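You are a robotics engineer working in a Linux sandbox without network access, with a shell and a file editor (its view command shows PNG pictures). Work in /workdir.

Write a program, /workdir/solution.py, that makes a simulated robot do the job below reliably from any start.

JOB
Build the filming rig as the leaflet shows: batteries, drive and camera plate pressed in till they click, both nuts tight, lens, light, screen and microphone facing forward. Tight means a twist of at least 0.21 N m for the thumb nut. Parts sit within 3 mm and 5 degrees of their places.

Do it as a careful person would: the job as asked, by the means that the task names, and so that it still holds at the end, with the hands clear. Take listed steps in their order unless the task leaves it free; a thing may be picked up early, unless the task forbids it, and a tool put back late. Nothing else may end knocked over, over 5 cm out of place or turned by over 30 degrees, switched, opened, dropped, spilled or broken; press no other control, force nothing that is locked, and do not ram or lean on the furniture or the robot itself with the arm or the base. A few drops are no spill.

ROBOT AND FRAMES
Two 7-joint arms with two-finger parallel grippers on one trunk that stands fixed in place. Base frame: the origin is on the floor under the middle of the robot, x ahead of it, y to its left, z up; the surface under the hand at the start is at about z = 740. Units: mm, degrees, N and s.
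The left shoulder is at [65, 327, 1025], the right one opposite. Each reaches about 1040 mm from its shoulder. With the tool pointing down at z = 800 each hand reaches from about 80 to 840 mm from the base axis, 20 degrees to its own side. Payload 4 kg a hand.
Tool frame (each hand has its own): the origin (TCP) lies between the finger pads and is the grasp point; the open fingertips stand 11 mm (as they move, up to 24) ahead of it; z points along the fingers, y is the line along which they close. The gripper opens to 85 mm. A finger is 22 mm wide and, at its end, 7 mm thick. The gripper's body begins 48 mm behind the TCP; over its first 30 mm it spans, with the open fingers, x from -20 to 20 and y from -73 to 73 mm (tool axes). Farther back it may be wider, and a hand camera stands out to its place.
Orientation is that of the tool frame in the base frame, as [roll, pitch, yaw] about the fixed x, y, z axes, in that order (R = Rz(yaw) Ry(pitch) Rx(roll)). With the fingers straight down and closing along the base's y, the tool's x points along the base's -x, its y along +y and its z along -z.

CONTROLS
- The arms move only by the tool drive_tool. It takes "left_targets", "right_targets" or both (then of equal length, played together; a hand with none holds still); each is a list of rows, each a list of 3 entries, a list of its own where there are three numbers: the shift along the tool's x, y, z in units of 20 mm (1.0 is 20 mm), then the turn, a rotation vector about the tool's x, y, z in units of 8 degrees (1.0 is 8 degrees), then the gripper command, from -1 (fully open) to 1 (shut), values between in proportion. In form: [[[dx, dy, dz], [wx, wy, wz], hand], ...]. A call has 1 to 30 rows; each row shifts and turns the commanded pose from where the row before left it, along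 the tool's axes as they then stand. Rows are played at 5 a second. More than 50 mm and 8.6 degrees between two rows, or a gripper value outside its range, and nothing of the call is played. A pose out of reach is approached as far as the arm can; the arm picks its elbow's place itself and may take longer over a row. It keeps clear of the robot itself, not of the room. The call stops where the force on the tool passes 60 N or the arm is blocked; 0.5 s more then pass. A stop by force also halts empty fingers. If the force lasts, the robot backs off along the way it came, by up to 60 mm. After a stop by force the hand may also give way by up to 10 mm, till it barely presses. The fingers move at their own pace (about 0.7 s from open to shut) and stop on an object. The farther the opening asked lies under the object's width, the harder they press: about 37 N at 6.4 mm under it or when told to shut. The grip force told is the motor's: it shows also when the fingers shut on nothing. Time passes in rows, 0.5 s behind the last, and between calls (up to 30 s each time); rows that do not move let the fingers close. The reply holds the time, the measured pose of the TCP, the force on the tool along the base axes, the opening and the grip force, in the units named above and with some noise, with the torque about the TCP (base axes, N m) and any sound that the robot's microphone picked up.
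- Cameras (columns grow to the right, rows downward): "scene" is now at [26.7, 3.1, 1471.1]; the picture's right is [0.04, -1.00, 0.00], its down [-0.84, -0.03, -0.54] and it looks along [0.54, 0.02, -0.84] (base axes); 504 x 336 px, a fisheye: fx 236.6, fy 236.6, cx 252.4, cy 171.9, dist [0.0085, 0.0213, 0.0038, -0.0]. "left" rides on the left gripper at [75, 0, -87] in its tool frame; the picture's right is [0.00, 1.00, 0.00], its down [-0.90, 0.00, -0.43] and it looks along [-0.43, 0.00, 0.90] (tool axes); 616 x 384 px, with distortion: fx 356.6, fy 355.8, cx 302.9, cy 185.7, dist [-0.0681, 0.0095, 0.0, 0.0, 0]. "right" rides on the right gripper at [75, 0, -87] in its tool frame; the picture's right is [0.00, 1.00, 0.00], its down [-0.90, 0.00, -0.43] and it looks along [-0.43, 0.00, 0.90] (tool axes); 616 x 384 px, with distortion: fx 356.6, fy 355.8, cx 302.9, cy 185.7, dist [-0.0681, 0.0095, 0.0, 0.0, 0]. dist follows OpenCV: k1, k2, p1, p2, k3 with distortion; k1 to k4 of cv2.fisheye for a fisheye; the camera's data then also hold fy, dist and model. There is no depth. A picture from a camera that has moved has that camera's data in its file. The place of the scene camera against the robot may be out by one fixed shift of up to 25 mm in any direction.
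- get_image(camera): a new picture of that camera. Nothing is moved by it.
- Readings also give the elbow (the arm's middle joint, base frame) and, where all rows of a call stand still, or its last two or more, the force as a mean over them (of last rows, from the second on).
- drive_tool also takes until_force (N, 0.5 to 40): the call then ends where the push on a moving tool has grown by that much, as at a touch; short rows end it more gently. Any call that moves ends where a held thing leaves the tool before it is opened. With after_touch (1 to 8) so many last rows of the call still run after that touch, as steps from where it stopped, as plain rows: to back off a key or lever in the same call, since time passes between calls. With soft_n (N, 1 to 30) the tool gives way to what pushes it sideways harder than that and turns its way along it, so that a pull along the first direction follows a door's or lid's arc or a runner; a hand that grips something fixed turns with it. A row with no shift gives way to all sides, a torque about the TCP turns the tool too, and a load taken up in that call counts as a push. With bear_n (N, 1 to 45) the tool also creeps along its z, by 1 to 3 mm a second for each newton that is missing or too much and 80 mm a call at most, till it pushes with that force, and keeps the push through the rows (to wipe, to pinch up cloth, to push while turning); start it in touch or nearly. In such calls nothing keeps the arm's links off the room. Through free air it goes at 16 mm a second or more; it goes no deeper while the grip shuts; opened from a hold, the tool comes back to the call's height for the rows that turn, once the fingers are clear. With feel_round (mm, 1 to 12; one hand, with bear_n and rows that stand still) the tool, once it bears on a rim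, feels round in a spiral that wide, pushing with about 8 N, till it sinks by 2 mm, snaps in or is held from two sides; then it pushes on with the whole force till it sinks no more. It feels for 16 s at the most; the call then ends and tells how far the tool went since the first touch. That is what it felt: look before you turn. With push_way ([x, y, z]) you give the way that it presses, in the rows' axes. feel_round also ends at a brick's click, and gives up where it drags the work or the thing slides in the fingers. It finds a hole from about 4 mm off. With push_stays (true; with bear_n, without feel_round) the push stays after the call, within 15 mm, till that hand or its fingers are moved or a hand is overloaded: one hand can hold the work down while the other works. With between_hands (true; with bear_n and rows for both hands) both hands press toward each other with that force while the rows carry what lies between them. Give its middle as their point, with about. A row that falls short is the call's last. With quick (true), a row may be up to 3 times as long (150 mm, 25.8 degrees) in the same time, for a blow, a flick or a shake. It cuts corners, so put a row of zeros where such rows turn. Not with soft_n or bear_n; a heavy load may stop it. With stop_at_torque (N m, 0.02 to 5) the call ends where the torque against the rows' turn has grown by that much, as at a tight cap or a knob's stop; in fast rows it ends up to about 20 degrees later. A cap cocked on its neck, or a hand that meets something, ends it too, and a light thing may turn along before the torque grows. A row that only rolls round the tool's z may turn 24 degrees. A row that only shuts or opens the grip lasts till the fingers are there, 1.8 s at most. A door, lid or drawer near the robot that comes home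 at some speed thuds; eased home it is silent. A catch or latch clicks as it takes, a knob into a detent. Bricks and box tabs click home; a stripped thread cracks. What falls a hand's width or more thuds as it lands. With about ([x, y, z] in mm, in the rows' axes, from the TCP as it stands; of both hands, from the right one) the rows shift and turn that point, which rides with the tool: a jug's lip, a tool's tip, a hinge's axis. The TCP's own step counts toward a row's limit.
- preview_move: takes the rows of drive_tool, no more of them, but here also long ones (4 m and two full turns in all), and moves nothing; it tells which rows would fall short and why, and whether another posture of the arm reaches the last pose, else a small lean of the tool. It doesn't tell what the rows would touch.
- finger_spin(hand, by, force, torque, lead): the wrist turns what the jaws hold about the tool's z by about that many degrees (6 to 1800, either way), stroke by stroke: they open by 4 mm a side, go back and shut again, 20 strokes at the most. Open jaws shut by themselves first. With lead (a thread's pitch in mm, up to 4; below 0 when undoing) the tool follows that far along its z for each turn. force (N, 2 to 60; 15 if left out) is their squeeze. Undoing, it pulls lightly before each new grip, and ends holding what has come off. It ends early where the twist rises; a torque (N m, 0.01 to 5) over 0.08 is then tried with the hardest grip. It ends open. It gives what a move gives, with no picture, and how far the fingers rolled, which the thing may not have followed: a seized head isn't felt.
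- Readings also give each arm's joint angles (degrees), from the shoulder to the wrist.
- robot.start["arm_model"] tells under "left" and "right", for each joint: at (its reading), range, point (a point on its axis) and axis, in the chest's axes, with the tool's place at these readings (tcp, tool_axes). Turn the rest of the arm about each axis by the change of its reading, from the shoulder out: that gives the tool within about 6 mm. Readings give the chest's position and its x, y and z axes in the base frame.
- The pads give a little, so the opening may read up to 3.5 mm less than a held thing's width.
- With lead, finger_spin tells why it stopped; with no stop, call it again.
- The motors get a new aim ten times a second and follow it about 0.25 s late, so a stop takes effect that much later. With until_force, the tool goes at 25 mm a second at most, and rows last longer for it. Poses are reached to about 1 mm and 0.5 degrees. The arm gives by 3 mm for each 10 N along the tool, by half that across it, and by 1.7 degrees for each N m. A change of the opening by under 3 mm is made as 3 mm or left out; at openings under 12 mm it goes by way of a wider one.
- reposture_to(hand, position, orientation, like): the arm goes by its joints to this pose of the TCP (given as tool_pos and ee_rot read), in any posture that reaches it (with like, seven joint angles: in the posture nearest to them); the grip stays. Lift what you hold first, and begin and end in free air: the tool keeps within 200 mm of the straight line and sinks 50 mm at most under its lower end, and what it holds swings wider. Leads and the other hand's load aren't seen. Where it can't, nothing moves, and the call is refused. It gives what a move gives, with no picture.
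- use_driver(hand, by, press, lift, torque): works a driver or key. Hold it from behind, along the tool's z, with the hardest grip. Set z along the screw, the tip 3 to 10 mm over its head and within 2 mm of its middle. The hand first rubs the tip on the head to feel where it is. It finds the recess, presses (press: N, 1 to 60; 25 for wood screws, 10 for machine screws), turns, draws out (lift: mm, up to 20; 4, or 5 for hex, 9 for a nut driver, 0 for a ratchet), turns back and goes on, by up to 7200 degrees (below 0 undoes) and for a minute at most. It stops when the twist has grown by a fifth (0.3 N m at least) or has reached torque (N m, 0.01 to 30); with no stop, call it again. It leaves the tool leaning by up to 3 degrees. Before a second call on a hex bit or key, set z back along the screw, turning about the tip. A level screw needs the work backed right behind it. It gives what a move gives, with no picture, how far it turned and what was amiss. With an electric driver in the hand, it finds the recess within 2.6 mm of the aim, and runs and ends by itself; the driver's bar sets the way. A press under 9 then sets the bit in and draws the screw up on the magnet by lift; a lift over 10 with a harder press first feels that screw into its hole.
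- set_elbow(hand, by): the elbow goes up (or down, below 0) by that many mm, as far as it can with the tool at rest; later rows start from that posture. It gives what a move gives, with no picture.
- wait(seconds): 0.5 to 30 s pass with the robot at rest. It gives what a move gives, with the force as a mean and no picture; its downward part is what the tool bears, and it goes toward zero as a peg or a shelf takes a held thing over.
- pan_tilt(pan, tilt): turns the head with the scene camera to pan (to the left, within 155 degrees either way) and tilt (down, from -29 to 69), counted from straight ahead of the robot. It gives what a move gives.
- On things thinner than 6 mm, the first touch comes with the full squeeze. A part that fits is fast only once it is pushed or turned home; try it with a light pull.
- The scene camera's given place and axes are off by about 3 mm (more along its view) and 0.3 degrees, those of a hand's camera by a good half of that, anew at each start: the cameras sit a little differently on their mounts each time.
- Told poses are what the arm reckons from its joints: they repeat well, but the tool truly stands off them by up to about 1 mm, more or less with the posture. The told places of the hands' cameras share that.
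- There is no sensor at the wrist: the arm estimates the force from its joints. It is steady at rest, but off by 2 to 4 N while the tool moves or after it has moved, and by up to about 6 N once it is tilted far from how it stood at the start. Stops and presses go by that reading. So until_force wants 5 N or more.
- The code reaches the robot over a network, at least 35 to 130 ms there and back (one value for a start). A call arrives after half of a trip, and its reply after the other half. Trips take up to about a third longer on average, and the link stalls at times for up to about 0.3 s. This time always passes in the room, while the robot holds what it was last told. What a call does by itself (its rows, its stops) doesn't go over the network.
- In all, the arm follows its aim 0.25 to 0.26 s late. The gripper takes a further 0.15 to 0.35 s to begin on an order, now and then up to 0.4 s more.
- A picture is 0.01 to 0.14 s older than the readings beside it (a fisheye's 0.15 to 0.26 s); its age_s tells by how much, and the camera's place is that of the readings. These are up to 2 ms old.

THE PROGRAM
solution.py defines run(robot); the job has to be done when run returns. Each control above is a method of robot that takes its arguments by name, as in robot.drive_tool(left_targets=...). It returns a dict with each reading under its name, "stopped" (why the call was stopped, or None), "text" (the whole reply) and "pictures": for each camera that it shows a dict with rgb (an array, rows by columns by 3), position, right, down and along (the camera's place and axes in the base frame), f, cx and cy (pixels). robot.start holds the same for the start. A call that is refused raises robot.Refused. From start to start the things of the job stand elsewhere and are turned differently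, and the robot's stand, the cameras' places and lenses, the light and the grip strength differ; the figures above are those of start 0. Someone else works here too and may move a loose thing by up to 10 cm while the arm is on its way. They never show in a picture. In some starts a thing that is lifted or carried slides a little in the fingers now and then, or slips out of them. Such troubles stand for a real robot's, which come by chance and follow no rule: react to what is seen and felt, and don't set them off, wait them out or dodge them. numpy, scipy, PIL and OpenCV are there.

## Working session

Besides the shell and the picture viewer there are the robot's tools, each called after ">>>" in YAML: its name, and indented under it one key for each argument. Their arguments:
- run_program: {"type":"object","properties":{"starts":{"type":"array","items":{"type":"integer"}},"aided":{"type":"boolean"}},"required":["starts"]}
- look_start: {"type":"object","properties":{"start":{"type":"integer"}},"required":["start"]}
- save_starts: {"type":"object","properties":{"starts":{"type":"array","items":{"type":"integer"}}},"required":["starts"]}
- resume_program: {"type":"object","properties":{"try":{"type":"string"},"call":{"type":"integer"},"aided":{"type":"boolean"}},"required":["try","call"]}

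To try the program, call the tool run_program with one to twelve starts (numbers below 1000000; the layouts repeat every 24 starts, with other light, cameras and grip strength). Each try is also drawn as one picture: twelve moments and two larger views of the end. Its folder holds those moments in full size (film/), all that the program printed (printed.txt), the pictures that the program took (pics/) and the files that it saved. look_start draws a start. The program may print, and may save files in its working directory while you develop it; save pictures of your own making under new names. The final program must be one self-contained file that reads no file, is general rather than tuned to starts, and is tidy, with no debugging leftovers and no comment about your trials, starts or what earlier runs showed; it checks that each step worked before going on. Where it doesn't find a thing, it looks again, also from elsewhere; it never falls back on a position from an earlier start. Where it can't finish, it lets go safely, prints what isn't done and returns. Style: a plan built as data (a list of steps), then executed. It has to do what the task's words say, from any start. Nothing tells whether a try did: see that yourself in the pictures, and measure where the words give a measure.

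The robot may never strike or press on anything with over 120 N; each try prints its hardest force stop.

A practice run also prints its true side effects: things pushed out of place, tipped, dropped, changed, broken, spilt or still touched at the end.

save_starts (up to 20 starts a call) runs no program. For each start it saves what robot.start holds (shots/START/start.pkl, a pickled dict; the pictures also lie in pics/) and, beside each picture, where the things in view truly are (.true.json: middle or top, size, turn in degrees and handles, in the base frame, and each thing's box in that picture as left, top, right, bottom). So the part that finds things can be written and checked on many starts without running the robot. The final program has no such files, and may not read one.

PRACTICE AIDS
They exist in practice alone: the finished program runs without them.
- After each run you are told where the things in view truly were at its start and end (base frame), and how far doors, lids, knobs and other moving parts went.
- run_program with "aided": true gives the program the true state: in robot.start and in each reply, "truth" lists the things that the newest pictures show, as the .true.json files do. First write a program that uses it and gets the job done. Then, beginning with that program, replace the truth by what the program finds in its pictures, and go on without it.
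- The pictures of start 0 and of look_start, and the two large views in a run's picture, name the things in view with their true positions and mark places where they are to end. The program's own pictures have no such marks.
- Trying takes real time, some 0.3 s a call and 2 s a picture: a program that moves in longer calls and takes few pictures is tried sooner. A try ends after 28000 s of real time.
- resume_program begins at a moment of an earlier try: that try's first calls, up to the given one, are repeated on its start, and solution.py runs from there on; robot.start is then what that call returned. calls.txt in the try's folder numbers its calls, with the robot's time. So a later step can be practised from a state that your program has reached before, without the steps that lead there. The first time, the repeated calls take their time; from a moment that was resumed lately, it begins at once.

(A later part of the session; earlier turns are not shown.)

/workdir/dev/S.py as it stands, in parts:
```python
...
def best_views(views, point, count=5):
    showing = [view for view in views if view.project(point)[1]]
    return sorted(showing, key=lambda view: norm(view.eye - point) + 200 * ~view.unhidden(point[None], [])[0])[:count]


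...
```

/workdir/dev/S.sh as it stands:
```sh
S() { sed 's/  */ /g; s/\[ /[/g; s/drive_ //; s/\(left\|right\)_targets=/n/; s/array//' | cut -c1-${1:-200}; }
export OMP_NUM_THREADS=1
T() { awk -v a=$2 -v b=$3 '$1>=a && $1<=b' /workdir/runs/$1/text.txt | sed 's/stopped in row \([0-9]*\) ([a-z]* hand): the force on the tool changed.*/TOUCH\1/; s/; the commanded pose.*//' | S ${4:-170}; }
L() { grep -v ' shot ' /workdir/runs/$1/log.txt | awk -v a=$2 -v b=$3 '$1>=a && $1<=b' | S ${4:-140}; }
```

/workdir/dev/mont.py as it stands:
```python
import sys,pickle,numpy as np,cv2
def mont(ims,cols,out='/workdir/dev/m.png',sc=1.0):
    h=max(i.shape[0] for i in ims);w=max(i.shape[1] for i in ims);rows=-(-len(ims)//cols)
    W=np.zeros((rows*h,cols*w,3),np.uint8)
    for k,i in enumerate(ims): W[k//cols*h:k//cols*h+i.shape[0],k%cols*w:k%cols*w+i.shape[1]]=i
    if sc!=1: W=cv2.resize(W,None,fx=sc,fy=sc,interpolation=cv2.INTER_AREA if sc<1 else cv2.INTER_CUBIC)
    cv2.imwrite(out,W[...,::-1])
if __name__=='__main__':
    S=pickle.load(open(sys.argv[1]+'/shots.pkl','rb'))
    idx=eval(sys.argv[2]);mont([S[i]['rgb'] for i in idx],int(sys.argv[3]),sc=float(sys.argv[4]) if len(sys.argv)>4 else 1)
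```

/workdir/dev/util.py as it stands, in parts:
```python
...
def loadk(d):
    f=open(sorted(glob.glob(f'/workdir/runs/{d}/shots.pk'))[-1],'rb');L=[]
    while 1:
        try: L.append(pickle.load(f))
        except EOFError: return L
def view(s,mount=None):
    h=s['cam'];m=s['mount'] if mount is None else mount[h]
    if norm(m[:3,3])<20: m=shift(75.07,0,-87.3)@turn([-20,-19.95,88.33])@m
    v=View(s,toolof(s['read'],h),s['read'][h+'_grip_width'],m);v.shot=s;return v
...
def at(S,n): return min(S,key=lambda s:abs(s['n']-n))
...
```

>>> run_program:
  starts: [96,97,98,99,100,101,102,103,104,105,106,107]
  aided: true

```text
start 96: the program ran to its end; ended at 1710 s after 1000 calls; force stops 0; side effects: rig grip0 was dropped, not set down; rig light was dropped, not set down; rig mic was dropped, not set down; picture: runs/020_start96/film.png
truly, at the start (base frame, mm): rig base middle [438.0, 33.0, 814.0], turned -89.0 degrees; wooden grip middle [526.0, 336.0, 798.0], turned -68.0 degrees; wooden grip middle [558.0, -233.0, 798.0], turned 106.0 degrees; video camera middle [377.0, 397.0, 784.0], turned -45.0 degrees; top bar middle [460.0, -384.0, 764.0], turned 173.0 degrees; video light middle [575.0, -162.0, 784.0], turned -173.0 degrees; warm filter middle [531.0, 425.0, 779.0], turned 1.0 degrees; sound receiver middle [582.0, 228.0, 776.0], turned 151.0 degrees; microphone cradle middle [317.0, -97.0, 770.0], turned -83.0 degrees; microphone middle [454.0, -267.0, 766.0], turned -89.0 degrees; rig battery middle [634.0, 165.0, 761.0], turned 39.0 degrees; thumb nut middle [337.0, 267.0, 755.0], turned -31.0 degrees; rig battery middle [622.0, 74.0, 761.0], turned -152.0 degrees; thumb nut middle [475.0, -308.0, 755.0], turned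 -86.0 degrees; video drive middle [590.0, -54.0, 778.0], turned 1.0 degrees; camera plate middle [317.0, 185.0, 758.0], turned -161.0 degrees
truly, at the end (base frame, mm): rig base middle [438.0, 33.0, 814.0], turned -89.0 degrees; wooden grip middle [415.0, 143.0, 814.0], turned -94.0 degrees; wooden grip middle [420.0, -77.0, 814.0], turned 137.0 degrees; video camera middle [400.0, 32.0, 814.0], turned -89.0 degrees; top bar middle [417.0, 34.0, 874.0], turned -89.0 degrees; video light middle [415.0, 94.0, 908.0], turned -88.0 degrees; warm filter middle [408.0, 94.0, 929.0], turned -88.0 degrees; sound receiver middle [417.0, 34.0, 900.0], turned -88.0 degrees; microphone cradle middle [418.0, -27.0, 894.0], turned -89.0 degrees; microphone middle [420.0, -27.0, 912.0], turned -89.0 degrees; rig battery middle [634.0, 165.0, 761.0], turned 39.0 degrees; thumb nut middle [416.0, 143.0, 886.0], turned -173.0 degrees; rig battery middle [482.0, 129.0, 777.0], turned -89.0 degrees; thumb nut middle [475.0, -308.0, 755.0], turned -86.0 degrees; video drive middle [490.0, -51.0, 794.0], turned 91.0 degrees

start 97: the program ran to its end; ended at 1387 s after 822 calls; force stops 0; side effects: rig grip0 was dropped, not set down; rig bar was dropped, not set down; rig mic was dropped, not set down; picture: runs/020_start97/film.png
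truly, at the start (base frame, mm): rig base middle [493.0, -96.0, 814.0], turned -90.0 degrees; wooden grip middle [681.0, 38.0, 798.0], turned -113.0 degrees; wooden grip middle [656.0, -327.0, 798.0], turned 31.0 degrees; video camera middle [466.0, 369.0, 781.0], turned -146.0 degrees; top bar middle [353.0, -356.0, 756.0], turned -91.0 degrees; video light middle [602.0, -352.0, 784.0], turned 82.0 degrees; warm filter middle [594.0, 294.0, 779.0], turned 0.0 degrees; sound receiver middle [695.0, -77.0, 776.0], turned 160.0 degrees; microphone cradle middle [462.0, -341.0, 770.0], turned -54.0 degrees; microphone middle [542.0, -450.0, 761.0], turned -84.0 degrees; rig battery middle [593.0, 218.0, 761.0], turned 175.0 degrees; thumb nut middle [365.0, 96.0, 755.0], turned -16.0 degrees; rig battery middle [651.0, 139.0, 761.0], turned 94.0 degrees; thumb nut middle [453.0, -526.0, 755.0], turned 6.0 degrees; video drive middle [642.0, -186.0, 778.0], turned 0.0 degrees; camera plate middle [367.0, -4.0, 758.0], turned 116.0 degrees
truly, at the end (base frame, mm): rig base middle [493.0, -96.0, 814.0], turned -90.0 degrees; wooden grip middle [473.0, 14.0, 814.0], turned 1.0 degrees; wooden grip middle [472.0, -206.0, 814.0], turned -74.0 degrees; video camera middle [455.0, -95.0, 814.0], turned -90.0 degrees; top bar middle [473.0, -97.0, 874.0], turned 90.0 degrees; video light middle [473.0, -37.0, 908.0], turned -91.0 degrees; warm filter middle [466.0, -37.0, 929.0], turned 89.0 degrees; sound receiver middle [474.0, -97.0, 900.0], turned -90.0 degrees; microphone cradle middle [473.0, -156.0, 894.0], turned 90.0 degrees; microphone middle [474.0, -156.0, 912.0], turned -90.0 degrees; rig battery middle [539.0, -1.0, 777.0], turned -90.0 degrees; thumb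 nut middle [473.0, 14.0, 886.0], turned 162.0 degrees; rig battery middle [651.0, 140.0, 761.0], turned 94.0 degrees; thumb nut middle [453.0, -526.0, 755.0], turned 6.0 degrees

start 98: the program ran to its end; ended at 1633 s after 986 calls; force stops 0; side effects: rig camera was dropped, not set down; rig grip0 was dropped, not set down; rig bar was dropped, not set down; picture: runs/020_start98/film.png
truly, at the start (base frame, mm): rig base middle [585.0, -140.0, 814.0], turned -90.0 degrees; wooden grip middle [631.0, 180.0, 798.0], turned 155.0 degrees; wooden grip middle [694.0, -467.0, 798.0], turned -77.0 degrees; video camera middle [508.0, 270.0, 784.0], turned -8.0 degrees; top bar middle [563.0, -586.0, 758.0], turned -16.0 degrees; video light middle [759.0, -358.0, 784.0], turned -159.0 degrees; warm filter middle [685.0, 250.0, 779.0], turned 0.0 degrees; sound receiver middle [678.0, 46.0, 776.0], turned 8.0 degrees; microphone cradle middle [530.0, -317.0, 770.0], turned -18.0 degrees; microphone middle [514.0, -434.0, 761.0], turned -52.0 degrees; rig battery middle [710.0, -12.0, 761.0], turned -7.0 degrees; thumb nut middle [448.0, 145.0, 753.0], turned -87.0 degrees; rig battery middle [760.0, -162.0, 761.0], turned 21.0 degrees; thumb nut middle [476.0, -266.0, 755.0], turned 168.0 degrees; video drive middle [735.0, -230.0, 778.0], turned 0.0 degrees; camera plate middle [608.0, 103.0, 758.0], turned -19.0 degrees
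truly, at the end (base frame, mm): rig base middle [586.0, -140.0, 814.0], turned -90.0 degrees; wooden grip middle [566.0, -30.0, 814.0], turned -148.0 degrees; wooden grip middle [566.0, -250.0, 814.0], turned 42.0 degrees; video camera middle [548.0, -140.0, 814.0], turned -90.0 degrees; top bar middle [566.0, -139.0, 874.0], turned 90.0 degrees; video light middle [565.0, -79.0, 908.0], turned -90.0 degrees; warm filter middle [558.0, -79.0, 929.0], turned -90.0 degrees; sound receiver middle [567.0, -139.0, 900.0], turned -90.0 degrees; microphone cradle middle [566.0, -199.0, 894.0], turned -90.0 degrees; microphone middle [567.0, -199.0, 912.0], turned -90.0 degrees; rig battery middle [632.0, -45.0, 777.0], turned 90.0 degrees; thumb nut middle [566.0, -30.0, 886.0], turned 161.0 degrees; rig battery middle [760.0, -162.0, 761.0], turned 21.0 degrees; thumb nut middle [476.0, -266.0, 755.0], turned 168.0 degrees; video drive middle [636.0, -225.0, 794.0], turned -90.0 degrees

start 99: the program ran to its end; ended at 1782 s after 1046 calls; force stops 0; side effects: rig grip0 was dropped, not set down; rig bar was dropped, not set down; rig mic was dropped, not set down; rig camera was dropped, not set down; picture: runs/020_start99/film.png
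truly, at the start (base frame, mm): rig base middle [585.0, -140.0, 814.0], turned -90.0 degrees; wooden grip middle [699.0, 176.0, 798.0], turned -144.0 degrees; wooden grip middle [736.0, -404.0, 798.0], turned -147.0 degrees; video camera middle [575.0, 174.0, 784.0], turned 171.0 degrees; top bar middle [625.0, -525.0, 766.0], turned 0.0 degrees; video light middle [790.0, -420.0, 784.0], turned -86.0 degrees; warm filter middle [685.0, 250.0, 779.0], turned 0.0 degrees; sound receiver middle [722.0, -1.0, 776.0], turned 45.0 degrees; microphone cradle middle [481.0, -449.0, 770.0], turned 142.0 degrees; microphone middle [595.0, -440.0, 766.0], turned -90.0 degrees; rig battery middle [781.0, -148.0, 761.0], turned -151.0 degrees; thumb nut middle [518.0, 279.0, 755.0], turned -150.0 degrees; rig battery middle [778.0, -276.0, 761.0], turned -161.0 degrees; thumb nut middle [466.0, -359.0, 755.0], turned 41.0 degrees; video drive middle [735.0, -230.0, 778.0], turned 0.0 degrees; camera plate middle [473.0, 63.0, 758.0], turned 98.0 degrees
truly, at the end (base frame, mm): rig base middle [586.0, -140.0, 814.0], turned -90.0 degrees; wooden grip middle [565.0, -250.0, 814.0], turned -25.0 degrees; wooden grip middle [566.0, -30.0, 814.0], turned -88.0 degrees; video camera middle [548.0, -139.0, 814.0], turned -91.0 degrees; top bar middle [566.0, -139.0, 874.0], turned 90.0 degrees; video light middle [565.0, -79.0, 908.0], turned -90.0 degrees; warm filter middle [558.0, -78.0, 929.0], turned -90.0 degrees; sound receiver middle [566.0, -139.0, 900.0], turned -90.0 degrees; microphone middle [567.0, -199.0, 912.0], turned -91.0 degrees; rig battery middle [632.0, -45.0, 777.0], turned -90.0 degrees; thumb nut middle [566.0, -30.0, 886.0], turned 17.0 degrees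; rig battery middle [778.0, -276.0, 761.0], turned -161.0 degrees; thumb nut middle [466.0, -359.0, 755.0], turned 41.0 degrees; video drive middle [635.0, -225.0, 794.0], turned -90.0 degrees

start 100: the program ran to its end; ended at 1505 s after 878 calls; force stops 0; side effects: rig mic was dropped, not set down; rig camera was dropped, not set down; rig bar was dropped, not set down; rig drive was dropped, not set down; picture: runs/020_start100/film.png
truly, at the start (base frame, mm): rig base middle [535.0, -90.0, 814.0], turned -90.0 degrees; wooden grip middle [735.0, 210.0, 798.0], turned -94.0 degrees; wooden grip middle [718.0, -319.0, 798.0], turned 85.0 degrees; video camera middle [498.0, 250.0, 784.0], turned 6.0 degrees; top bar middle [508.0, -518.0, 762.0], turned -167.0 degrees; video light middle [706.0, -385.0, 784.0], turned -43.0 degrees; warm filter middle [635.0, 300.0, 779.0], turned 0.0 degrees; sound receiver middle [726.0, 73.0, 776.0], turned 84.0 degrees; microphone cradle middle [674.0, -246.0, 770.0], turned 136.0 degrees; microphone middle [458.0, -332.0, 761.0], turned 145.0 degrees; rig battery middle [671.0, 67.0, 761.0], turned -108.0 degrees; thumb nut middle [397.0, -47.0, 752.0], turned -39.0 degrees; rig battery middle [730.0, -132.0, 761.0], turned 163.0 degrees; thumb nut middle [422.0, -208.0, 755.0], turned 52.0 degrees; video drive middle [685.0, -180.0, 778.0], turned 0.0 degrees; camera plate middle [540.0, 145.0, 758.0], turned -131.0 degrees
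truly, at the end (base frame, mm): rig base middle [536.0, -90.0, 814.0], turned -90.0 degrees; wooden grip middle [516.0, 21.0, 814.0], turned -78.0 degrees; wooden grip middle [516.0, -200.0, 814.0], turned -137.0 degrees; video camera middle [499.0, -90.0, 814.0], turned -90.0 degrees; top bar middle [517.0, -90.0, 874.0], turned -90.0 degrees; video light middle [516.0, -29.0, 908.0], turned -90.0 degrees; warm filter middle [509.0, -29.0, 929.0], turned -90.0 degrees; sound receiver middle [516.0, -90.0, 900.0], turned -90.0 degrees; microphone middle [517.0, -150.0, 912.0], turned -90.0 degrees; rig battery middle [582.0, 5.0, 777.0], turned 90.0 degrees; thumb nut middle [516.0, 20.0, 886.0], turned 149.0 degrees; rig battery middle [730.0, -132.0, 761.0], turned 163.0 degrees; thumb nut middle [422.0, -208.0, 755.0], turned 52.0 degrees; video drive middle [586.0, -175.0, 794.0], turned 90.0 degrees

start 101: the program ran to its end; ended at 3190 s after 1669 calls; force stops 0; side effects: none; picture: runs/020_start101/film.png
truly, at the start (base frame, mm): rig base middle [522.0, -39.0, 814.0], turned -97.0 degrees; wooden grip middle [767.0, 135.0, 798.0], turned -103.0 degrees; wooden grip middle [784.0, -263.0, 798.0], turned 100.0 degrees; video camera middle [578.0, 279.0, 784.0], turned 84.0 degrees; top bar middle [661.0, -540.0, 757.0], turned 6.0 degrees; video light middle [737.0, -410.0, 784.0], turned 23.0 degrees; warm filter middle [685.0, 300.0, 779.0], turned 0.0 degrees; sound receiver middle [700.0, 121.0, 776.0], turned 120.0 degrees; microphone cradle middle [568.0, -459.0, 770.0], turned 163.0 degrees; microphone middle [477.0, -270.0, 761.0], turned 43.0 degrees; rig battery middle [779.0, -36.0, 761.0], turned 34.0 degrees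; thumb nut middle [497.0, 301.0, 755.0], turned 140.0 degrees; rig battery middle [764.0, -118.0, 761.0], turned 78.0 degrees; thumb nut middle [641.0, -319.0, 755.0], turned 165.0 degrees; video drive middle [735.0, -180.0, 778.0], turned 0.0 degrees; camera plate middle [476.0, 166.0, 758.0], turned -19.0 degrees
truly, at the end (base frame, mm): rig base middle [517.0, -33.0, 814.0], turned -93.0 degrees; wooden grip middle [490.0, -142.0, 814.0], turned -78.0 degrees; wooden grip middle [786.0, -262.0, 798.0], turned 99.0 degrees; video camera middle [479.0, -31.0, 815.0], turned -95.0 degrees; top bar middle [497.0, -31.0, 866.0], turned 86.0 degrees; video light middle [739.0, -409.0, 784.0], turned 23.0 degrees; warm filter middle [688.0, 302.0, 779.0], turned 0.0 degrees; sound receiver middle [702.0, 123.0, 776.0], turned 120.0 degrees; microphone cradle middle [569.0, -457.0, 770.0], turned 163.0 degrees; microphone middle [478.0, -268.0, 761.0], turned 43.0 degrees; rig battery middle [568.0, 59.0, 777.0], turned 86.0 degrees; thumb nut middle [503.0, 78.0, 886.0], turned -28.0 degrees; rig battery middle [523.0, 74.0, 792.0], turned -5.0 degrees; thumb nut middle [643.0, -318.0, 755.0], turned 165.0 degrees; video drive middle [562.0, -121.0, 794.0], turned -94.0 degrees

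start 102: the program ran to its end; ended at 1575 s after 897 calls; force stops 0; side effects: rig drive was dropped, not set down; rig battery0 was dropped, not set down; rig mic was dropped, not set down; picture: runs/020_start102/film.png
truly, at the start (base frame, mm): rig base middle [435.0, -40.0, 814.0], turned -90.0 degrees; wooden grip middle [630.0, 249.0, 798.0], turned -45.0 degrees; wooden grip middle [573.0, -235.0, 798.0], turned -160.0 degrees; video camera middle [354.0, 373.0, 784.0], turned 162.0 degrees; top bar middle [478.0, -459.0, 764.0], turned 0.0 degrees; video light middle [601.0, -287.0, 784.0], turned -178.0 degrees; warm filter middle [535.0, 350.0, 779.0], turned 0.0 degrees; sound receiver middle [491.0, 265.0, 776.0], turned -5.0 degrees; microphone cradle middle [468.0, -224.0, 770.0], turned 30.0 degrees; microphone middle [445.0, -340.0, 766.0], turned -90.0 degrees; rig battery middle [591.0, 140.0, 761.0], turned 67.0 degrees; thumb nut middle [300.0, 165.0, 753.0], turned 60.0 degrees; rig battery middle [599.0, -43.0, 761.0], turned 75.0 degrees; thumb nut middle [298.0, -231.0, 753.0], turned -180.0 degrees; video drive middle [585.0, -130.0, 778.0], turned 0.0 degrees; camera plate middle [456.0, 142.0, 758.0], turned 65.0 degrees
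truly, at the end (base frame, mm): rig base middle [435.0, -40.0, 814.0], turned -90.0 degrees; wooden grip middle [416.0, 69.0, 814.0], turned -31.0 degrees; wooden grip middle [415.0, -150.0, 814.0], turned -145.0 degrees; video camera middle [398.0, -40.0, 814.0], turned -90.0 degrees; top bar middle [415.0, -41.0, 874.0], turned 90.0 degrees; video light middle [414.0, 19.0, 908.0], turned -90.0 degrees; warm filter middle [407.0, 19.0, 929.0], turned -90.0 degrees; sound receiver middle [414.0, -41.0, 900.0], turned -90.0 degrees; microphone cradle middle [415.0, -101.0, 894.0], turned -91.0 degrees; microphone middle [416.0, -101.0, 912.0], turned -91.0 degrees; rig battery middle [482.0, 55.0, 777.0], turned 90.0 degrees; thumb nut middle [416.0, 70.0, 886.0], turned 96.0 degrees; rig battery middle [599.0, -43.0, 761.0], turned 75.0 degrees; thumb nut middle [298.0, -231.0, 752.0], turned 180.0 degrees; video drive middle [485.0, -125.0, 794.0], turned -90.0 degrees

start 103: the program ran to its end; ended at 2308 s after 1282 calls; force stops 0; side effects: rig camera was dropped, not set down; rig mic was dropped, not set down; rig light was dropped, not set down; picture: runs/020_start103/film.png
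truly, at the start (base frame, mm): rig base middle [435.0, 10.0, 814.0], turned -90.0 degrees; wooden grip middle [553.0, 316.0, 798.0], turned 140.0 degrees; wooden grip middle [583.0, -163.0, 798.0], turned -120.0 degrees; video camera middle [398.0, 433.0, 784.0], turned -33.0 degrees; top bar middle [455.0, -427.0, 760.0], turned 13.0 degrees; video light middle [684.0, -308.0, 753.0], turned -109.0 degrees; warm filter middle [535.0, 400.0, 779.0], turned 0.0 degrees; sound receiver middle [465.0, 303.0, 776.0], turned -59.0 degrees; microphone cradle middle [380.0, -195.0, 770.0], turned 93.0 degrees; microphone middle [411.0, -245.0, 761.0], turned -93.0 degrees; rig battery middle [555.0, 158.0, 761.0], turned -172.0 degrees; thumb nut middle [328.0, 180.0, 755.0], turned 87.0 degrees; rig battery middle [597.0, -34.0, 761.0], turned 172.0 degrees; thumb nut middle [407.0, -320.0, 755.0], turned -170.0 degrees; video drive middle [585.0, -80.0, 778.0], turned 0.0 degrees; camera plate middle [307.0, 117.0, 758.0], turned 164.0 degrees
truly, at the end (base frame, mm): rig base middle [435.0, 10.0, 814.0], turned -90.0 degrees; wooden grip middle [415.0, 119.0, 814.0], turned 47.0 degrees; wooden grip middle [416.0, -100.0, 814.0], turned 90.0 degrees; video camera middle [398.0, 9.0, 814.0], turned -90.0 degrees; top bar middle [415.0, 10.0, 874.0], turned 90.0 degrees; video light middle [414.0, 70.0, 908.0], turned -91.0 degrees; warm filter middle [407.0, 70.0, 929.0], turned -90.0 degrees; sound receiver middle [415.0, 10.0, 900.0], turned -89.0 degrees; microphone cradle middle [416.0, -49.0, 894.0], turned -90.0 degrees; microphone middle [417.0, -50.0, 912.0], turned -90.0 degrees; rig battery middle [481.0, 105.0, 777.0], turned -90.0 degrees; thumb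 nut middle [415.0, 120.0, 886.0], turned -87.0 degrees; rig battery middle [597.0, -34.0, 761.0], turned 172.0 degrees; thumb nut middle [407.0, -320.0, 755.0], turned -170.0 degrees; video drive middle [485.0, -75.0, 794.0], turned -90.0 degrees

start 104: the program ran to its end; ended at 4311 s after 2418 calls; force stops 3, the hardest at 65 N; side effects: rig mount on the floor; picture: runs/020_start104/film.png
truly, at the start (base frame, mm): rig base middle [535.0, -37.0, 814.0], turned -91.0 degrees; wooden grip middle [645.0, 293.0, 798.0], turned -55.0 degrees; wooden grip middle [622.0, -405.0, 798.0], turned 179.0 degrees; video camera middle [495.0, 399.0, 784.0], turned -163.0 degrees; top bar middle [608.0, -452.0, 766.0], turned -176.0 degrees; video light middle [664.0, -257.0, 784.0], turned 117.0 degrees; warm filter middle [639.0, 352.0, 779.0], turned -1.0 degrees; sound receiver middle [708.0, -84.0, 776.0], turned -54.0 degrees; microphone cradle middle [574.0, -280.0, 770.0], turned -58.0 degrees; microphone middle [542.0, -337.0, 766.0], turned -91.0 degrees; rig battery middle [578.0, 177.0, 761.0], turned -57.0 degrees; thumb nut middle [410.0, 260.0, 755.0], turned -117.0 degrees; rig battery middle [650.0, -186.0, 761.0], turned 173.0 degrees; thumb nut middle [395.0, -185.0, 752.0], turned -12.0 degrees; video drive middle [684.0, -128.0, 778.0], turned -1.0 degrees; camera plate middle [507.0, 146.0, 758.0], turned -2.0 degrees
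truly, at the end (base frame, mm): rig base middle [535.0, -35.0, 814.0], turned -91.0 degrees; wooden grip middle [646.0, 329.0, 798.0], turned -39.0 degrees; wooden grip middle [517.0, 76.0, 814.0], turned 134.0 degrees; video camera middle [497.0, -34.0, 814.0], turned -90.0 degrees; top bar middle [516.0, -35.0, 865.0], turned -91.0 degrees; video light middle [515.0, 2.0, 905.0], turned -100.0 degrees; warm filter middle [640.0, 356.0, 779.0], turned -1.0 degrees; sound receiver middle [509.0, -71.0, 887.0], turned -106.0 degrees; microphone middle [542.0, -336.0, 766.0], turned -91.0 degrees; rig battery middle [583.0, 60.0, 777.0], turned 89.0 degrees; thumb nut middle [517.0, 75.0, 886.0], turned 81.0 degrees; rig battery middle [650.0, -185.0, 761.0], turned 173.0 degrees; thumb nut middle [394.0, -184.0, 752.0], turned -11.0 degrees; video drive middle [584.0, -121.0, 794.0], turned -91.0 degrees

start 105: the program ran to its end; ended at 1474 s after 843 calls; force stops 0; side effects: none; picture: runs/020_start105/film.png
truly, at the start (base frame, mm): rig base middle [541.0, -98.0, 814.0], turned 78.0 degrees; wooden grip middle [783.0, 118.0, 798.0], turned -72.0 degrees; wooden grip middle [791.0, -306.0, 798.0], turned 16.0 degrees; video camera middle [531.0, 336.0, 784.0], turned 53.0 degrees; top bar middle [571.0, -455.0, 766.0], turned 10.0 degrees; video light middle [694.0, -300.0, 784.0], turned -114.0 degrees; warm filter middle [685.0, 300.0, 779.0], turned 0.0 degrees; sound receiver middle [732.0, -59.0, 776.0], turned -19.0 degrees; microphone cradle middle [563.0, -344.0, 770.0], turned 93.0 degrees; microphone middle [595.0, -390.0, 766.0], turned -90.0 degrees; rig battery middle [729.0, 132.0, 761.0], turned 95.0 degrees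; thumb nut middle [445.0, 164.0, 752.0], turned -56.0 degrees; rig battery middle [642.0, 244.0, 761.0], turned -64.0 degrees; thumb nut middle [465.0, -332.0, 755.0], turned -108.0 degrees; video drive middle [735.0, -180.0, 778.0], turned 0.0 degrees; camera plate middle [608.0, 122.0, 758.0], turned -84.0 degrees
truly, at the end (base frame, mm): rig base middle [541.0, -98.0, 814.0], turned 79.0 degrees; wooden grip middle [539.0, -210.0, 814.0], turned -173.0 degrees; wooden grip middle [583.0, 6.0, 814.0], turned 148.0 degrees; video camera middle [579.0, -105.0, 814.0], turned 79.0 degrees; top bar middle [561.0, -101.0, 874.0], turned 79.0 degrees; video light middle [550.0, -160.0, 908.0], turned 79.0 degrees; warm filter middle [557.0, -162.0, 929.0], turned -101.0 degrees; sound receiver middle [561.0, -102.0, 900.0], turned 79.0 degrees; microphone cradle middle [573.0, -42.0, 894.0], turned -102.0 degrees; microphone middle [572.0, -42.0, 912.0], turned 78.0 degrees; rig battery middle [729.0, 132.0, 761.0], turned 95.0 degrees; thumb nut middle [445.0, 164.0, 752.0], turned -56.0 degrees; rig battery middle [477.0, -182.0, 777.0], turned 78.0 degrees; thumb nut middle [539.0, -210.0, 886.0], turned 98.0 degrees; video drive middle [509.0, -5.0, 794.0], turned 79.0 degrees

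start 106: the program ran to its end; ended at 2298 s after 1229 calls; force stops 0; side effects: rig mic was dropped, not set down; rig bar was dropped, not set down; rig camera was dropped, not set down; rig grip0 was dropped, not set down; picture: runs/020_start106/film.png
truly, at the start (base frame, mm): rig base middle [384.0, -52.0, 814.0], turned -89.0 degrees; wooden grip middle [571.0, 34.0, 798.0], turned -155.0 degrees; wooden grip middle [663.0, -241.0, 757.0], turned 87.0 degrees; video camera middle [296.0, 354.0, 784.0], turned 136.0 degrees; top bar middle [411.0, -478.0, 762.0], turned -31.0 degrees; video light middle [494.0, -249.0, 784.0], turned -113.0 degrees; warm filter middle [479.0, 340.0, 779.0], turned 1.0 degrees; sound receiver middle [483.0, -27.0, 776.0], turned -78.0 degrees; microphone cradle middle [356.0, -302.0, 770.0], turned 102.0 degrees; microphone middle [398.0, -351.0, 766.0], turned -89.0 degrees; rig battery middle [572.0, 157.0, 761.0], turned 13.0 degrees; thumb nut middle [370.0, 252.0, 755.0], turned 90.0 degrees; rig battery middle [559.0, -88.0, 761.0], turned -161.0 degrees; thumb nut middle [404.0, -248.0, 755.0], turned -19.0 degrees; video drive middle [535.0, -140.0, 778.0], turned 1.0 degrees; camera plate middle [286.0, 209.0, 758.0], turned -4.0 degrees
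truly, at the end (base frame, mm): rig base middle [384.0, -51.0, 814.0], turned -89.0 degrees; wooden grip middle [365.0, -161.0, 814.0], turned 48.0 degrees; wooden grip middle [362.0, 59.0, 814.0], turned -152.0 degrees; video camera middle [346.0, -51.0, 814.0], turned -90.0 degrees; top bar middle [363.0, -50.0, 874.0], turned 91.0 degrees; video light middle [361.0, 9.0, 908.0], turned -89.0 degrees; warm filter middle [354.0, 9.0, 929.0], turned -89.0 degrees; sound receiver middle [363.0, -50.0, 900.0], turned -89.0 degrees; microphone cradle middle [364.0, -110.0, 894.0], turned 91.0 degrees; microphone middle [366.0, -111.0, 912.0], turned -154.0 degrees; rig battery middle [429.0, 44.0, 777.0], turned 91.0 degrees; thumb nut middle [363.0, 59.0, 886.0], turned -100.0 degrees; rig battery middle [560.0, -88.0, 761.0], turned -161.0 degrees; thumb nut middle [404.0, -248.0, 755.0], turned -19.0 degrees; video drive middle [435.0, -135.0, 794.0], turned -89.0 degrees

start 107: the program ran to its end; ended at 2218 s after 1276 calls; force stops 0; side effects: rig bar was dropped, not set down; rig drive was dropped, not set down; rig grip1 was dropped, not set down; rig battery1 was dropped, not set down; picture: runs/020_start107/film.png
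truly, at the start (base frame, mm): rig base middle [502.0, -158.0, 814.0], turned 87.0 degrees; wooden grip middle [590.0, 145.0, 798.0], turned 71.0 degrees; wooden grip middle [677.0, -512.0, 798.0], turned -26.0 degrees; video camera middle [452.0, 228.0, 784.0], turned -94.0 degrees; top bar middle [448.0, -558.0, 765.0], turned -139.0 degrees; video light middle [647.0, -382.0, 784.0], turned -138.0 degrees; warm filter middle [588.0, 245.0, 779.0], turned -1.0 degrees; sound receiver middle [541.0, 199.0, 776.0], turned 15.0 degrees; microphone cradle middle [358.0, -280.0, 770.0], turned -151.0 degrees; microphone middle [487.0, -410.0, 761.0], turned 106.0 degrees; rig battery middle [675.0, 39.0, 761.0], turned -105.0 degrees; thumb nut middle [366.0, 30.0, 755.0], turned -127.0 degrees; rig battery middle [653.0, -38.0, 761.0], turned -50.0 degrees; thumb nut middle [358.0, -134.0, 755.0], turned 89.0 degrees; video drive middle [631.0, -235.0, 778.0], turned -1.0 degrees; camera plate middle [489.0, 104.0, 758.0], turned 137.0 degrees
truly, at the end (base frame, mm): rig base middle [502.0, -158.0, 814.0], turned 87.0 degrees; wooden grip middle [516.0, -269.0, 814.0], turned -60.0 degrees; wooden grip middle [527.0, -49.0, 814.0], turned -20.0 degrees; video camera middle [539.0, -161.0, 814.0], turned 86.0 degrees; top bar middle [521.0, -159.0, 874.0], turned -93.0 degrees; video light middle [519.0, -219.0, 908.0], turned 87.0 degrees; warm filter middle [526.0, -219.0, 929.0], turned 87.0 degrees; sound receiver middle [521.0, -159.0, 900.0], turned 87.0 degrees; microphone cradle middle [525.0, -99.0, 894.0], turned -93.0 degrees; microphone middle [525.0, -99.0, 912.0], turned 87.0 degrees; rig battery middle [675.0, 39.0, 761.0], turned -105.0 degrees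; thumb nut middle [366.0, 30.0, 755.0], turned -127.0 degrees; rig battery middle [451.0, -250.0, 777.0], turned -93.0 degrees; thumb nut middle [516.0, -269.0, 886.0], turned -66.0 degrees; video drive middle [456.0, -70.0, 794.0], turned -93.0 degrees
```

```bash
cd /workdir; . dev/S.sh; for d in runs/020_*; do echo -n "${d##*start}: "; grep 'PRINT\|DROP\|FAILED\|SPYERR\|Trace' $d/log.txt | grep -v ': dropped' | sed 's/ [0-9]*s PRINT [^:]*:/ /; s/ [0-9]*s DROP/ D/; s/stopped.*held thing left.*/SLIP/; s/; the commanded.*//; s/the //g' | cut -c1-60 | head -14 | tr '\n' ';' | S 700; echo; done
```

```text
100: 114 D drive;277 D camera;441 D top bar;655 D cradle;785 D microphone;

101: 83 SLIP;185 D drive;837 1986s FAILED slide left grip on Setback('wooden grip cou;925 top bar stands proud;1015 top bar stands proud;1105 top bar stands proud;1194 top bar stands proud;1284 top bar stands proud;1359 top bar is not seen in its place;1447 top bar stands proud;1537 top bar stands proud;1628 top bar stands proud;1628 3119s FAILED lay top bar on Setback('top bar stands pro;1658 3174s FAILED stand light in its shoe StopIteration();

102: 81 D battery;181 D drive;610 cradle is not where it was;669 D cradle;803 D microphone;

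103: 78 fingers did not close on battery;257 D camera;363 wooden grip slipped out of fingers;547 D light;614 SLIP;755 D receiver;820 receiver did not come up in fingers;890 SLIP;1053 D cradle;1188 D microphone;

104: 159 D camera plate;219 fingers did not close on camera plate;317 SLIP;409 D wooden grip;490 no wooden grip is in sight;533 no wooden grip is in sight;576 no wooden grip is in sight;619 no wooden grip is in sight;662 no wooden grip is in sight;705 no wooden grip is in sight;748 no wooden grip is in sight;791 no wooden grip is in sight;834 no wooden grip is in sight;834 1446s FAILED slide right grip on Setback('no wooden grip;

105: 232 D wooden grip;441 D light;618 D cradle;671 cradle lay where it could not be gripped;

106: 187 D camera;282 D wooden grip;435 D top bar;532 D thumb nut;735 D cradle;787 cradle lay where it could not be gripped;838 cradle lay where it could not be gripped;957 D filter;1037 filter is not where it was;1138 D microphone;

107: 81 D battery;180 D drive;275 D camera plate;334 fingers did not close on camera plate;477 D wooden grip;540 SLIP;640 SLIP;746 D top bar;842 D thumb nut;843 SLIP;1051 D filter;

96: 233 D wooden grip;429 D light;522 light is not where it was;585 light is not where it was;650 light is not where it was;906 D microphone;

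97: 233 D wooden grip;364 D top bar;611 D filter;732 D microphone;

98: 200 D camera;294 D wooden grip;425 D top bar;559 D light;707 stopped in row 1 (left hand): arm was blocked (hand on ;855 SLIP;

99: 189 D camera;283 D wooden grip;421 D top bar;600 D receiver;754 D cradle;849 D filter;955 D microphone;
```

```bash
cd /workdir; . dev/S.sh; cat >> dev/S.sh <<'E'
Q() { L $1 $2 $3 ${4:-130} | grep -v ' rig \| board \|seek base\|REFUSED' | awk '!(/judge| fit /&&s[$1]++)' | sed 's/ [0-9]*s / /'; }
E
. dev/S.sh; Q 020_start101 60 420 | head -42; echo; Q 020_start104 400 540; Q 020_start98 690 710; T 020_start98 704 708 260
```

```text
64 mount left [74.9 0.9 -87.9] [-19.89, -19.9, 88.01]
64 seek drive 0.56 (([734.9, -179.5, 785.2]), 0) err [-0.1 0.5 7.2] yaw -0.7 tilt 0.0/0 3s
64 seek filter 0.59 (([684.4, 300.5, 779.1]), 0) err [-0.6 0.5 0.1] yaw 0.0 tilt 0.0/0 3s
64 seek wooden grip 0.4 (([767.2, 135.2, 798.1]), 0) err [0.2 0.2 0.1] yaw 0.0 tilt 0.0/0 3s
64 seek wooden grip 0.38 (([784.4, -262.9, 798.1]), 0) err [0.4 0.1 0.1] yaw 0.0 tilt 0.0/0 2s
64 seek camera plate 0.65 (([475.9, 166.6, 757.9]), 0) err [-0.1 0.6 -0.1] yaw 0.5 tilt 0.0/0 4s
64 seek cradle 0.53 (([568.1, -458.8, 770.3]), 0) err [0.1 0.2 0.3] yaw -0.2 tilt 0.0/0 4s
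64 seek thumb nut 0.55 (([641.2, -319.1, 754.4]), 0) err [0.2 -0.1 -0.6] yaw 0.0 tilt 0.0/0 2s
64 seek thumb nut 0.53 (([496.9, 301.7, 754.7]), 0) err [-0.1 0.7 -0.3] yaw 0.0 tilt 0.0/0 1s
64 seek camera 0.56 (([577.9, 279.5, 783.8]), 0) err [-0.1 0.5 -0.2] yaw -0.5 tilt 0.0/0 11s
64 seek top bar 0.47 (([660.9, -539.9, 757.1]), 11) err [-0.1 0.1 0.1] yaw -0.1 tilt 11.1/12 9s
64 seek battery 0.58 (([764.7, -117.8, 760.7]), 0) err [0.7 0.2 -0.3] yaw -0.3 tilt 0.0/0 8s
64 seek battery 0.5 (([779.5, -35.8, 760.7]), 0) err [0.5 0.2 -0.3] yaw -0.3 tilt 0.0/0 7s
64 seek microphone 0.48 (([476.8, -270.2, 760.8]), 0) err [-0.2 -0.2 -0.2] yaw -0.5 tilt 0.0/1 5s
64 seek light 0.43 (([737.7, -410.7, 784. ]), 0) err [0.7 -0.7 0. ] yaw 0.1 tilt 0.0/0 11s
64 seek receiver 0.62 (([700.3, 121.2, 775.9]), 0) err [0.3 0.2 -0.1] yaw 0.4 tilt 0.0/0 14s
64 plan battery 6 60.8 right (36, 0, 15, 15, 29, 52) 0.4s
64 plan battery 6 79.6 right (36, 0, 15, 15, 48, 52) 0.1s
75 judge battery 0.45 [764.4 -118. 760.6] 0 err [0.4 -0. -0.4] yaw -0.5 tilt 0.0/0
83 PRINT press in the left battery: stopped (right hand): the held thing left the tool; the commanded pose is now the measure
127 seek battery 0.45 (([537.4, 63.7, 792.3]), 90) err [0.4 -0.3 0.3] yaw 14.3 tilt 90.0/90 5s
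127 plan battery 6 183.0 left (36, 0, 45, 45, 108, 52) 0.3s
127 plan battery 6 135.6 right (np.float64(36.0), 100, 15, 15, 21, np.float64(52.0)) 0.6s
127 plan battery 144 202.4 left (36, 0, 105, 15, 33, 52) 0.3s
127 plan battery 144 124.3 right (36, 0, 15, 15, 48, 52) 0.1s
136 judge battery 0.56 [778.8 -35.7 760.6] 0 err [-0.2 0.3 -0.4] yaw -0.5 tilt 0.0/0
146 held battery 0.49 0.5 [-0.1 0.1 0.3] [0. 0.1 -0.1] err [0.4 -0.6 -1. ] yaw -0.1 tilt 0.1/0
149 held battery 0.68 0.68 [0. -0. -0.2] [0. 0.2 -0. ] err [-0.1 -0.1 -0.6] yaw -0.1 tilt 0.4/0
153 lower True 0.0 [-0. 0. 5.1]
161 fit click_in>inspect battery 0.53 [0.4 0.4 2.2] [-0.2 -0.2 -0.2] err [0.5 -1. -3.8] yaw -0.3 tilt 0.3/1
168 press_top -0.9 True
168 STEP press in the drive
168 plan drive 6 20.7 right (12, 0.0, 15, 15, 11, 28) 0.2s
179 judge drive 0.5 [735. -179.3 777.4] 0 err [0. 0.7 -0.6] yaw -0.1 tilt 0.0/0
185 DROP drive
188 PRINT press in the drive: dropped
233 seek drive 0.42 (([734. , -179.5, 777.5]), 0) err [-0. 0.5 -0.5] yaw -0.3 tilt 0.0/0 3s
233 plan drive 6 25.8 right (12, 0.0, 15, 15, 16, 28) 0.1s
242 judge drive 0.47 [733.6 -179.5 777.4] 0 err [-0.4 0.5 -0.6] yaw 0.4 tilt 0.0/0
252 held drive 0.45 0.56 [-0.9 0. 2.7] [0. 0.9 0. ] err [0.4 -0. -0.5] yaw -0.1 tilt 0.7/0
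255 held drive 0.58 0.57 [0.1 -0. -0.2] [0. -0.1 0. ] err [0.2 0.6 0. ] yaw -0.2 tilt 0.4/1
258 lower True 0.0 [0.3 0.2 1.5]

403 judge wooden grip 0.38 [644.6 293. 798.1] 0 err [-0.4 0. 0.1] yaw 0.0 tilt 0.0/0
409 DROP wooden grip
412 PRINT slide the left grip on: dropped
457 seek filter 0.15 (([639.1, 354.8, 779. ]), 90) err [0.1 -0.2 0. ] yaw -88.6 tilt 89.8/7 3s
457 seek filter 0.0 False 0s
457 seek wooden grip 0.16 (([648.3, 326.7, 814.6]), 9) err [1.3 -2.3 16.6] yaw 0.0 tilt 8.9/36 2s
457 seek wooden grip 0.0 False 0s
457 seek wooden grip 0.34 (([622.4, -405.2, 798.1]), 0) err [-0.6 -0.2 0.1] yaw 0.0 tilt 0.0/0 2s
457 seek wooden grip 0.0 False 0s
457 plan wooden grip 6 1.8 right (33, 0.0, 0, 0, 0, 49) 0.1s
465 judge wooden grip 0.35 [622.7 -404.7 798. ] 0 err [-0.3 0.3 0. ] yaw 0.0 tilt 0.0/0
475 held wooden grip 0.52 0.53 [0. 0. 0.2] [-0.1 0.4 0. ] err [0.6 -0.9 0.4] yaw 0.0 tilt 0.4/1
478 held wooden grip 0.5 0.5 [0. -0. -0.] [-0. 0. 0.] err [0.4 0. 0.4] yaw 0.0 tilt 0.2/1
482 lower True 0.0 [-0.2 -0.3 0.9]
490 fit let_rest>inspect wooden grip 0.34 [-0.1 0.3 0.2] [0.1 -0.1 0. ] err [-0.1 -0.4 -0.2] yaw 0.0 tilt 0.2/0
490 STEP slide the right grip on
490 PRINT slide the right grip on: no wooden grip is in sight
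533 seek filter 0.17 (([639.1, 357. , 778.9]), 0) err [0.1 2. -0.1] yaw 5.0 tilt 0.0/7 3s
533 seek filter 0.0 False 0s
533 seek wooden grip 0.15 (([646.6, 341.7, 775.9]), 90) err [0.6 12.7 -22.1] yaw 0.0 tilt 90.0/36 2s
533 seek wooden grip 0.02 (([472.7, 18.1, 900.4]), 90) err [-44.3 -55.9 86.4] yaw 0.0 tilt 90.0/0 2s
533 PRINT slide the right grip on: no wooden grip is in sight
691 judge receiver 0.68 [678.1 45.9 775.7] 0 err [0.1 -0.1 -0.3] yaw 0.2 tilt 0.0/0
701 held receiver 0.78 0.8 [-0. -0. -0.3] [0.1 -0.1 -0.1] err [0.2 1.5 -0.7] yaw 0.2 tilt 0.2/0
705 held receiver 0.83 0.84 [0.2 0. -0.2] [-0. -0. -0.] err [-0.2 1.2 -0.2] yaw 0.0 tilt 0.8/1
707 PRINT stand the receiver in its shoe: stopped in row 1 (left hand): the arm was blocked (hand on something outside); the
704 1181.3 insert>check_approach>look>look l n1 [550.9 -135. 963.1] [-179.7 -1. -90.1] F [-5.6 -7.6 24. ] w 18.0 [43 58 0 26 0 94 47] 3
706 1182.7 insert>settle l n1 [558.4 -143. 954.7] [179.6 -0.8 -90.3] F [-16.2 -10.8 42.2] w 18.0 [42 63 0 17 0 99 47] 5
707 1184.0 insert>settle l n1 [569.6 -144.8 954. ] [-179.2 -1.4 -90.6] F [-0.3 1.2 4.4] w 18.0 [42 64 0 15 0 98 47] stopped in row 1 (left hand): the arm was blocked (hand on something outside)
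708 1184.8 recover l n1 [569.1 -145.3 953.9] [-178.9 -1.4 -90.6] F [-0.9 0.2 4.2] w 18.0 [42 63 0 16 0 97 47] 2
```

```bash
cd /workdir; . dev/S.sh; T 020_start98 698 704 200; Q 020_start96 470 720 | cut -c1-120; cd dev; cat > t.py <<'E'
from util import *
S=loadk('020_start98');I=[at(S,701)['rgb'],at(S,705)['rgb']]
S=loadk('020_start104');s=at(S,465);V=[view(q) for q in S if 412<q['n']<458];m=np.array([646,329,798.])
I+=[best_views(V,m)[0].rgb]
S=loadk('020_start96');I+=[q['rgb'] for q in S if 510<q['n']<=522][-3:]
mont(I,3)
E
python3 t.py
```

```text
698 1172.1 insert>fly_over>climb l n8 [639. 64.7 1038.6] [-179.9 0. 8.4] F [0.9 0.6 -0.4] w 18.0 [25 51 2 27 -2 101 -32] 2
699 1176.8 insert>fly_over>swing_to>reposture l repost [526.3 -105.4 1038.8] [179.9 -0.1 -89.9] F [-0.3 1.5 0.1] w 18.0 [42 51 -3 27 2 101 46] 4
700 1177.6 insert>check_approach>look>look l n1 [526.4 -105.3 1038.8] [179.9 -0.1 -89.9] F [-0.5 1.5 0.2] w 18.0 [42 51 -3 27 2 101 46] 1
702 1179.7 insert>come_down l n5 [551.1 -133.9 964.6] [180. -1. -90.1] F [-4.3 -1.4 14.8] w 18.0 [42 58 0 25 0 94 47] 3
703 1180.6 insert>come_down l n1 [551.2 -134.7 963.4] [-179.6 -0.9 -90.1] F [-5.2 -7.7 24.3] w 18.0 [43 58 0 26 0 94 47] 3
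704 1181.3 insert>check_approach>look>look l n1 [550.9 -135. 963.1] [-179.7 -1. -90.1] F [-5.6 -7.6 24. ] w 18.0 [43 58 0 26 0 94 47] 3
476 seek cradle 0.31 (([316.5, -97.2, 770.3]), 0) err [-0.5 -0.2 0.3] yaw 0.4 tilt 0.0/0 5s
476 seek cradle 0.0 False 0s
476 seek light 0.42 (([514.1, -101.7, 768.6]), 107) err [-11.9 15.3 4.6] yaw 179.9 tilt 106.7/74 9s
476 plan light 6 inf None None 0.2s
476 plan light 240 223.2 right (72, 37, 75, 32, 50, 85.0) 0.1s
493 judge light 0.39 [514. -101.4 769. ] 106 err [-12. 15.6 5. ] yaw -180.0 tilt 105.9/74
503 held light 0.5 0.54 [0.7 0.2 -1. ] [0. 1.1 -0. ] err [0.6 -0.4 -20.6] yaw 179.1 tilt 1.2/180
506 plan light 6 3.8 left (18, 0.0, 0, 1, 3, 34) 0.0s
522 judge light 0.0 [576.9 23.6 763.3] 0 err [-0.1 -0.4 -20.7] yaw 179.9 tilt 0.0/180
522 PRINT stand the light in its shoe: the light is not where it was
566 seek light 0.26 (([689.9, -37.3, 792.1]), 81) err [112.9 -61.3 8.1] yaw 77.8 tilt 80.7/180 9s
566 seek light 0.19 (([377.7, 76.9, 796.6]), 90) err [-199.3 52.9 12.6] yaw 8.9 tilt 90.0/180 5s
566 plan light 6 217.5 left (18, 0.0, 15, 66, 206, 34) 0.0s
585 judge light 0.13 [682.7 -36.7 790.6] 90 err [105.7 -60.7 6.6] yaw 172.0 tilt 90.0/180
585 PRINT stand the light in its shoe: the light is not where it was
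629 seek light 0.43 (([576.5, 21.4, 783.4]), 175) err [-0.5 -2.6 -0.6] yaw -0.1 tilt 175.0/180 9s
629 plan light 6 inf None None 0.0s
629 plan light 288 375.7 left (72, 59, 120, 55, 70, 85.0) 0.4s
650 judge light 0.23 [576.5 24.7 783.1] 175 err [-0.5 0.7 -0.9] yaw 0.1 tilt 175.0/180
650 PRINT stand the light in its shoe: the light is not where it was
694 plan light 6 inf None None 0.0s
694 plan light 288 377.5 left (72, 59, 120, 55, 72, 85.0) 0.5s
715 judge light 0.24 [576.5 24.4 782.9] 175 err [-0.5 0.4 -1.1] yaw -0.2 tilt 175.0/180
```

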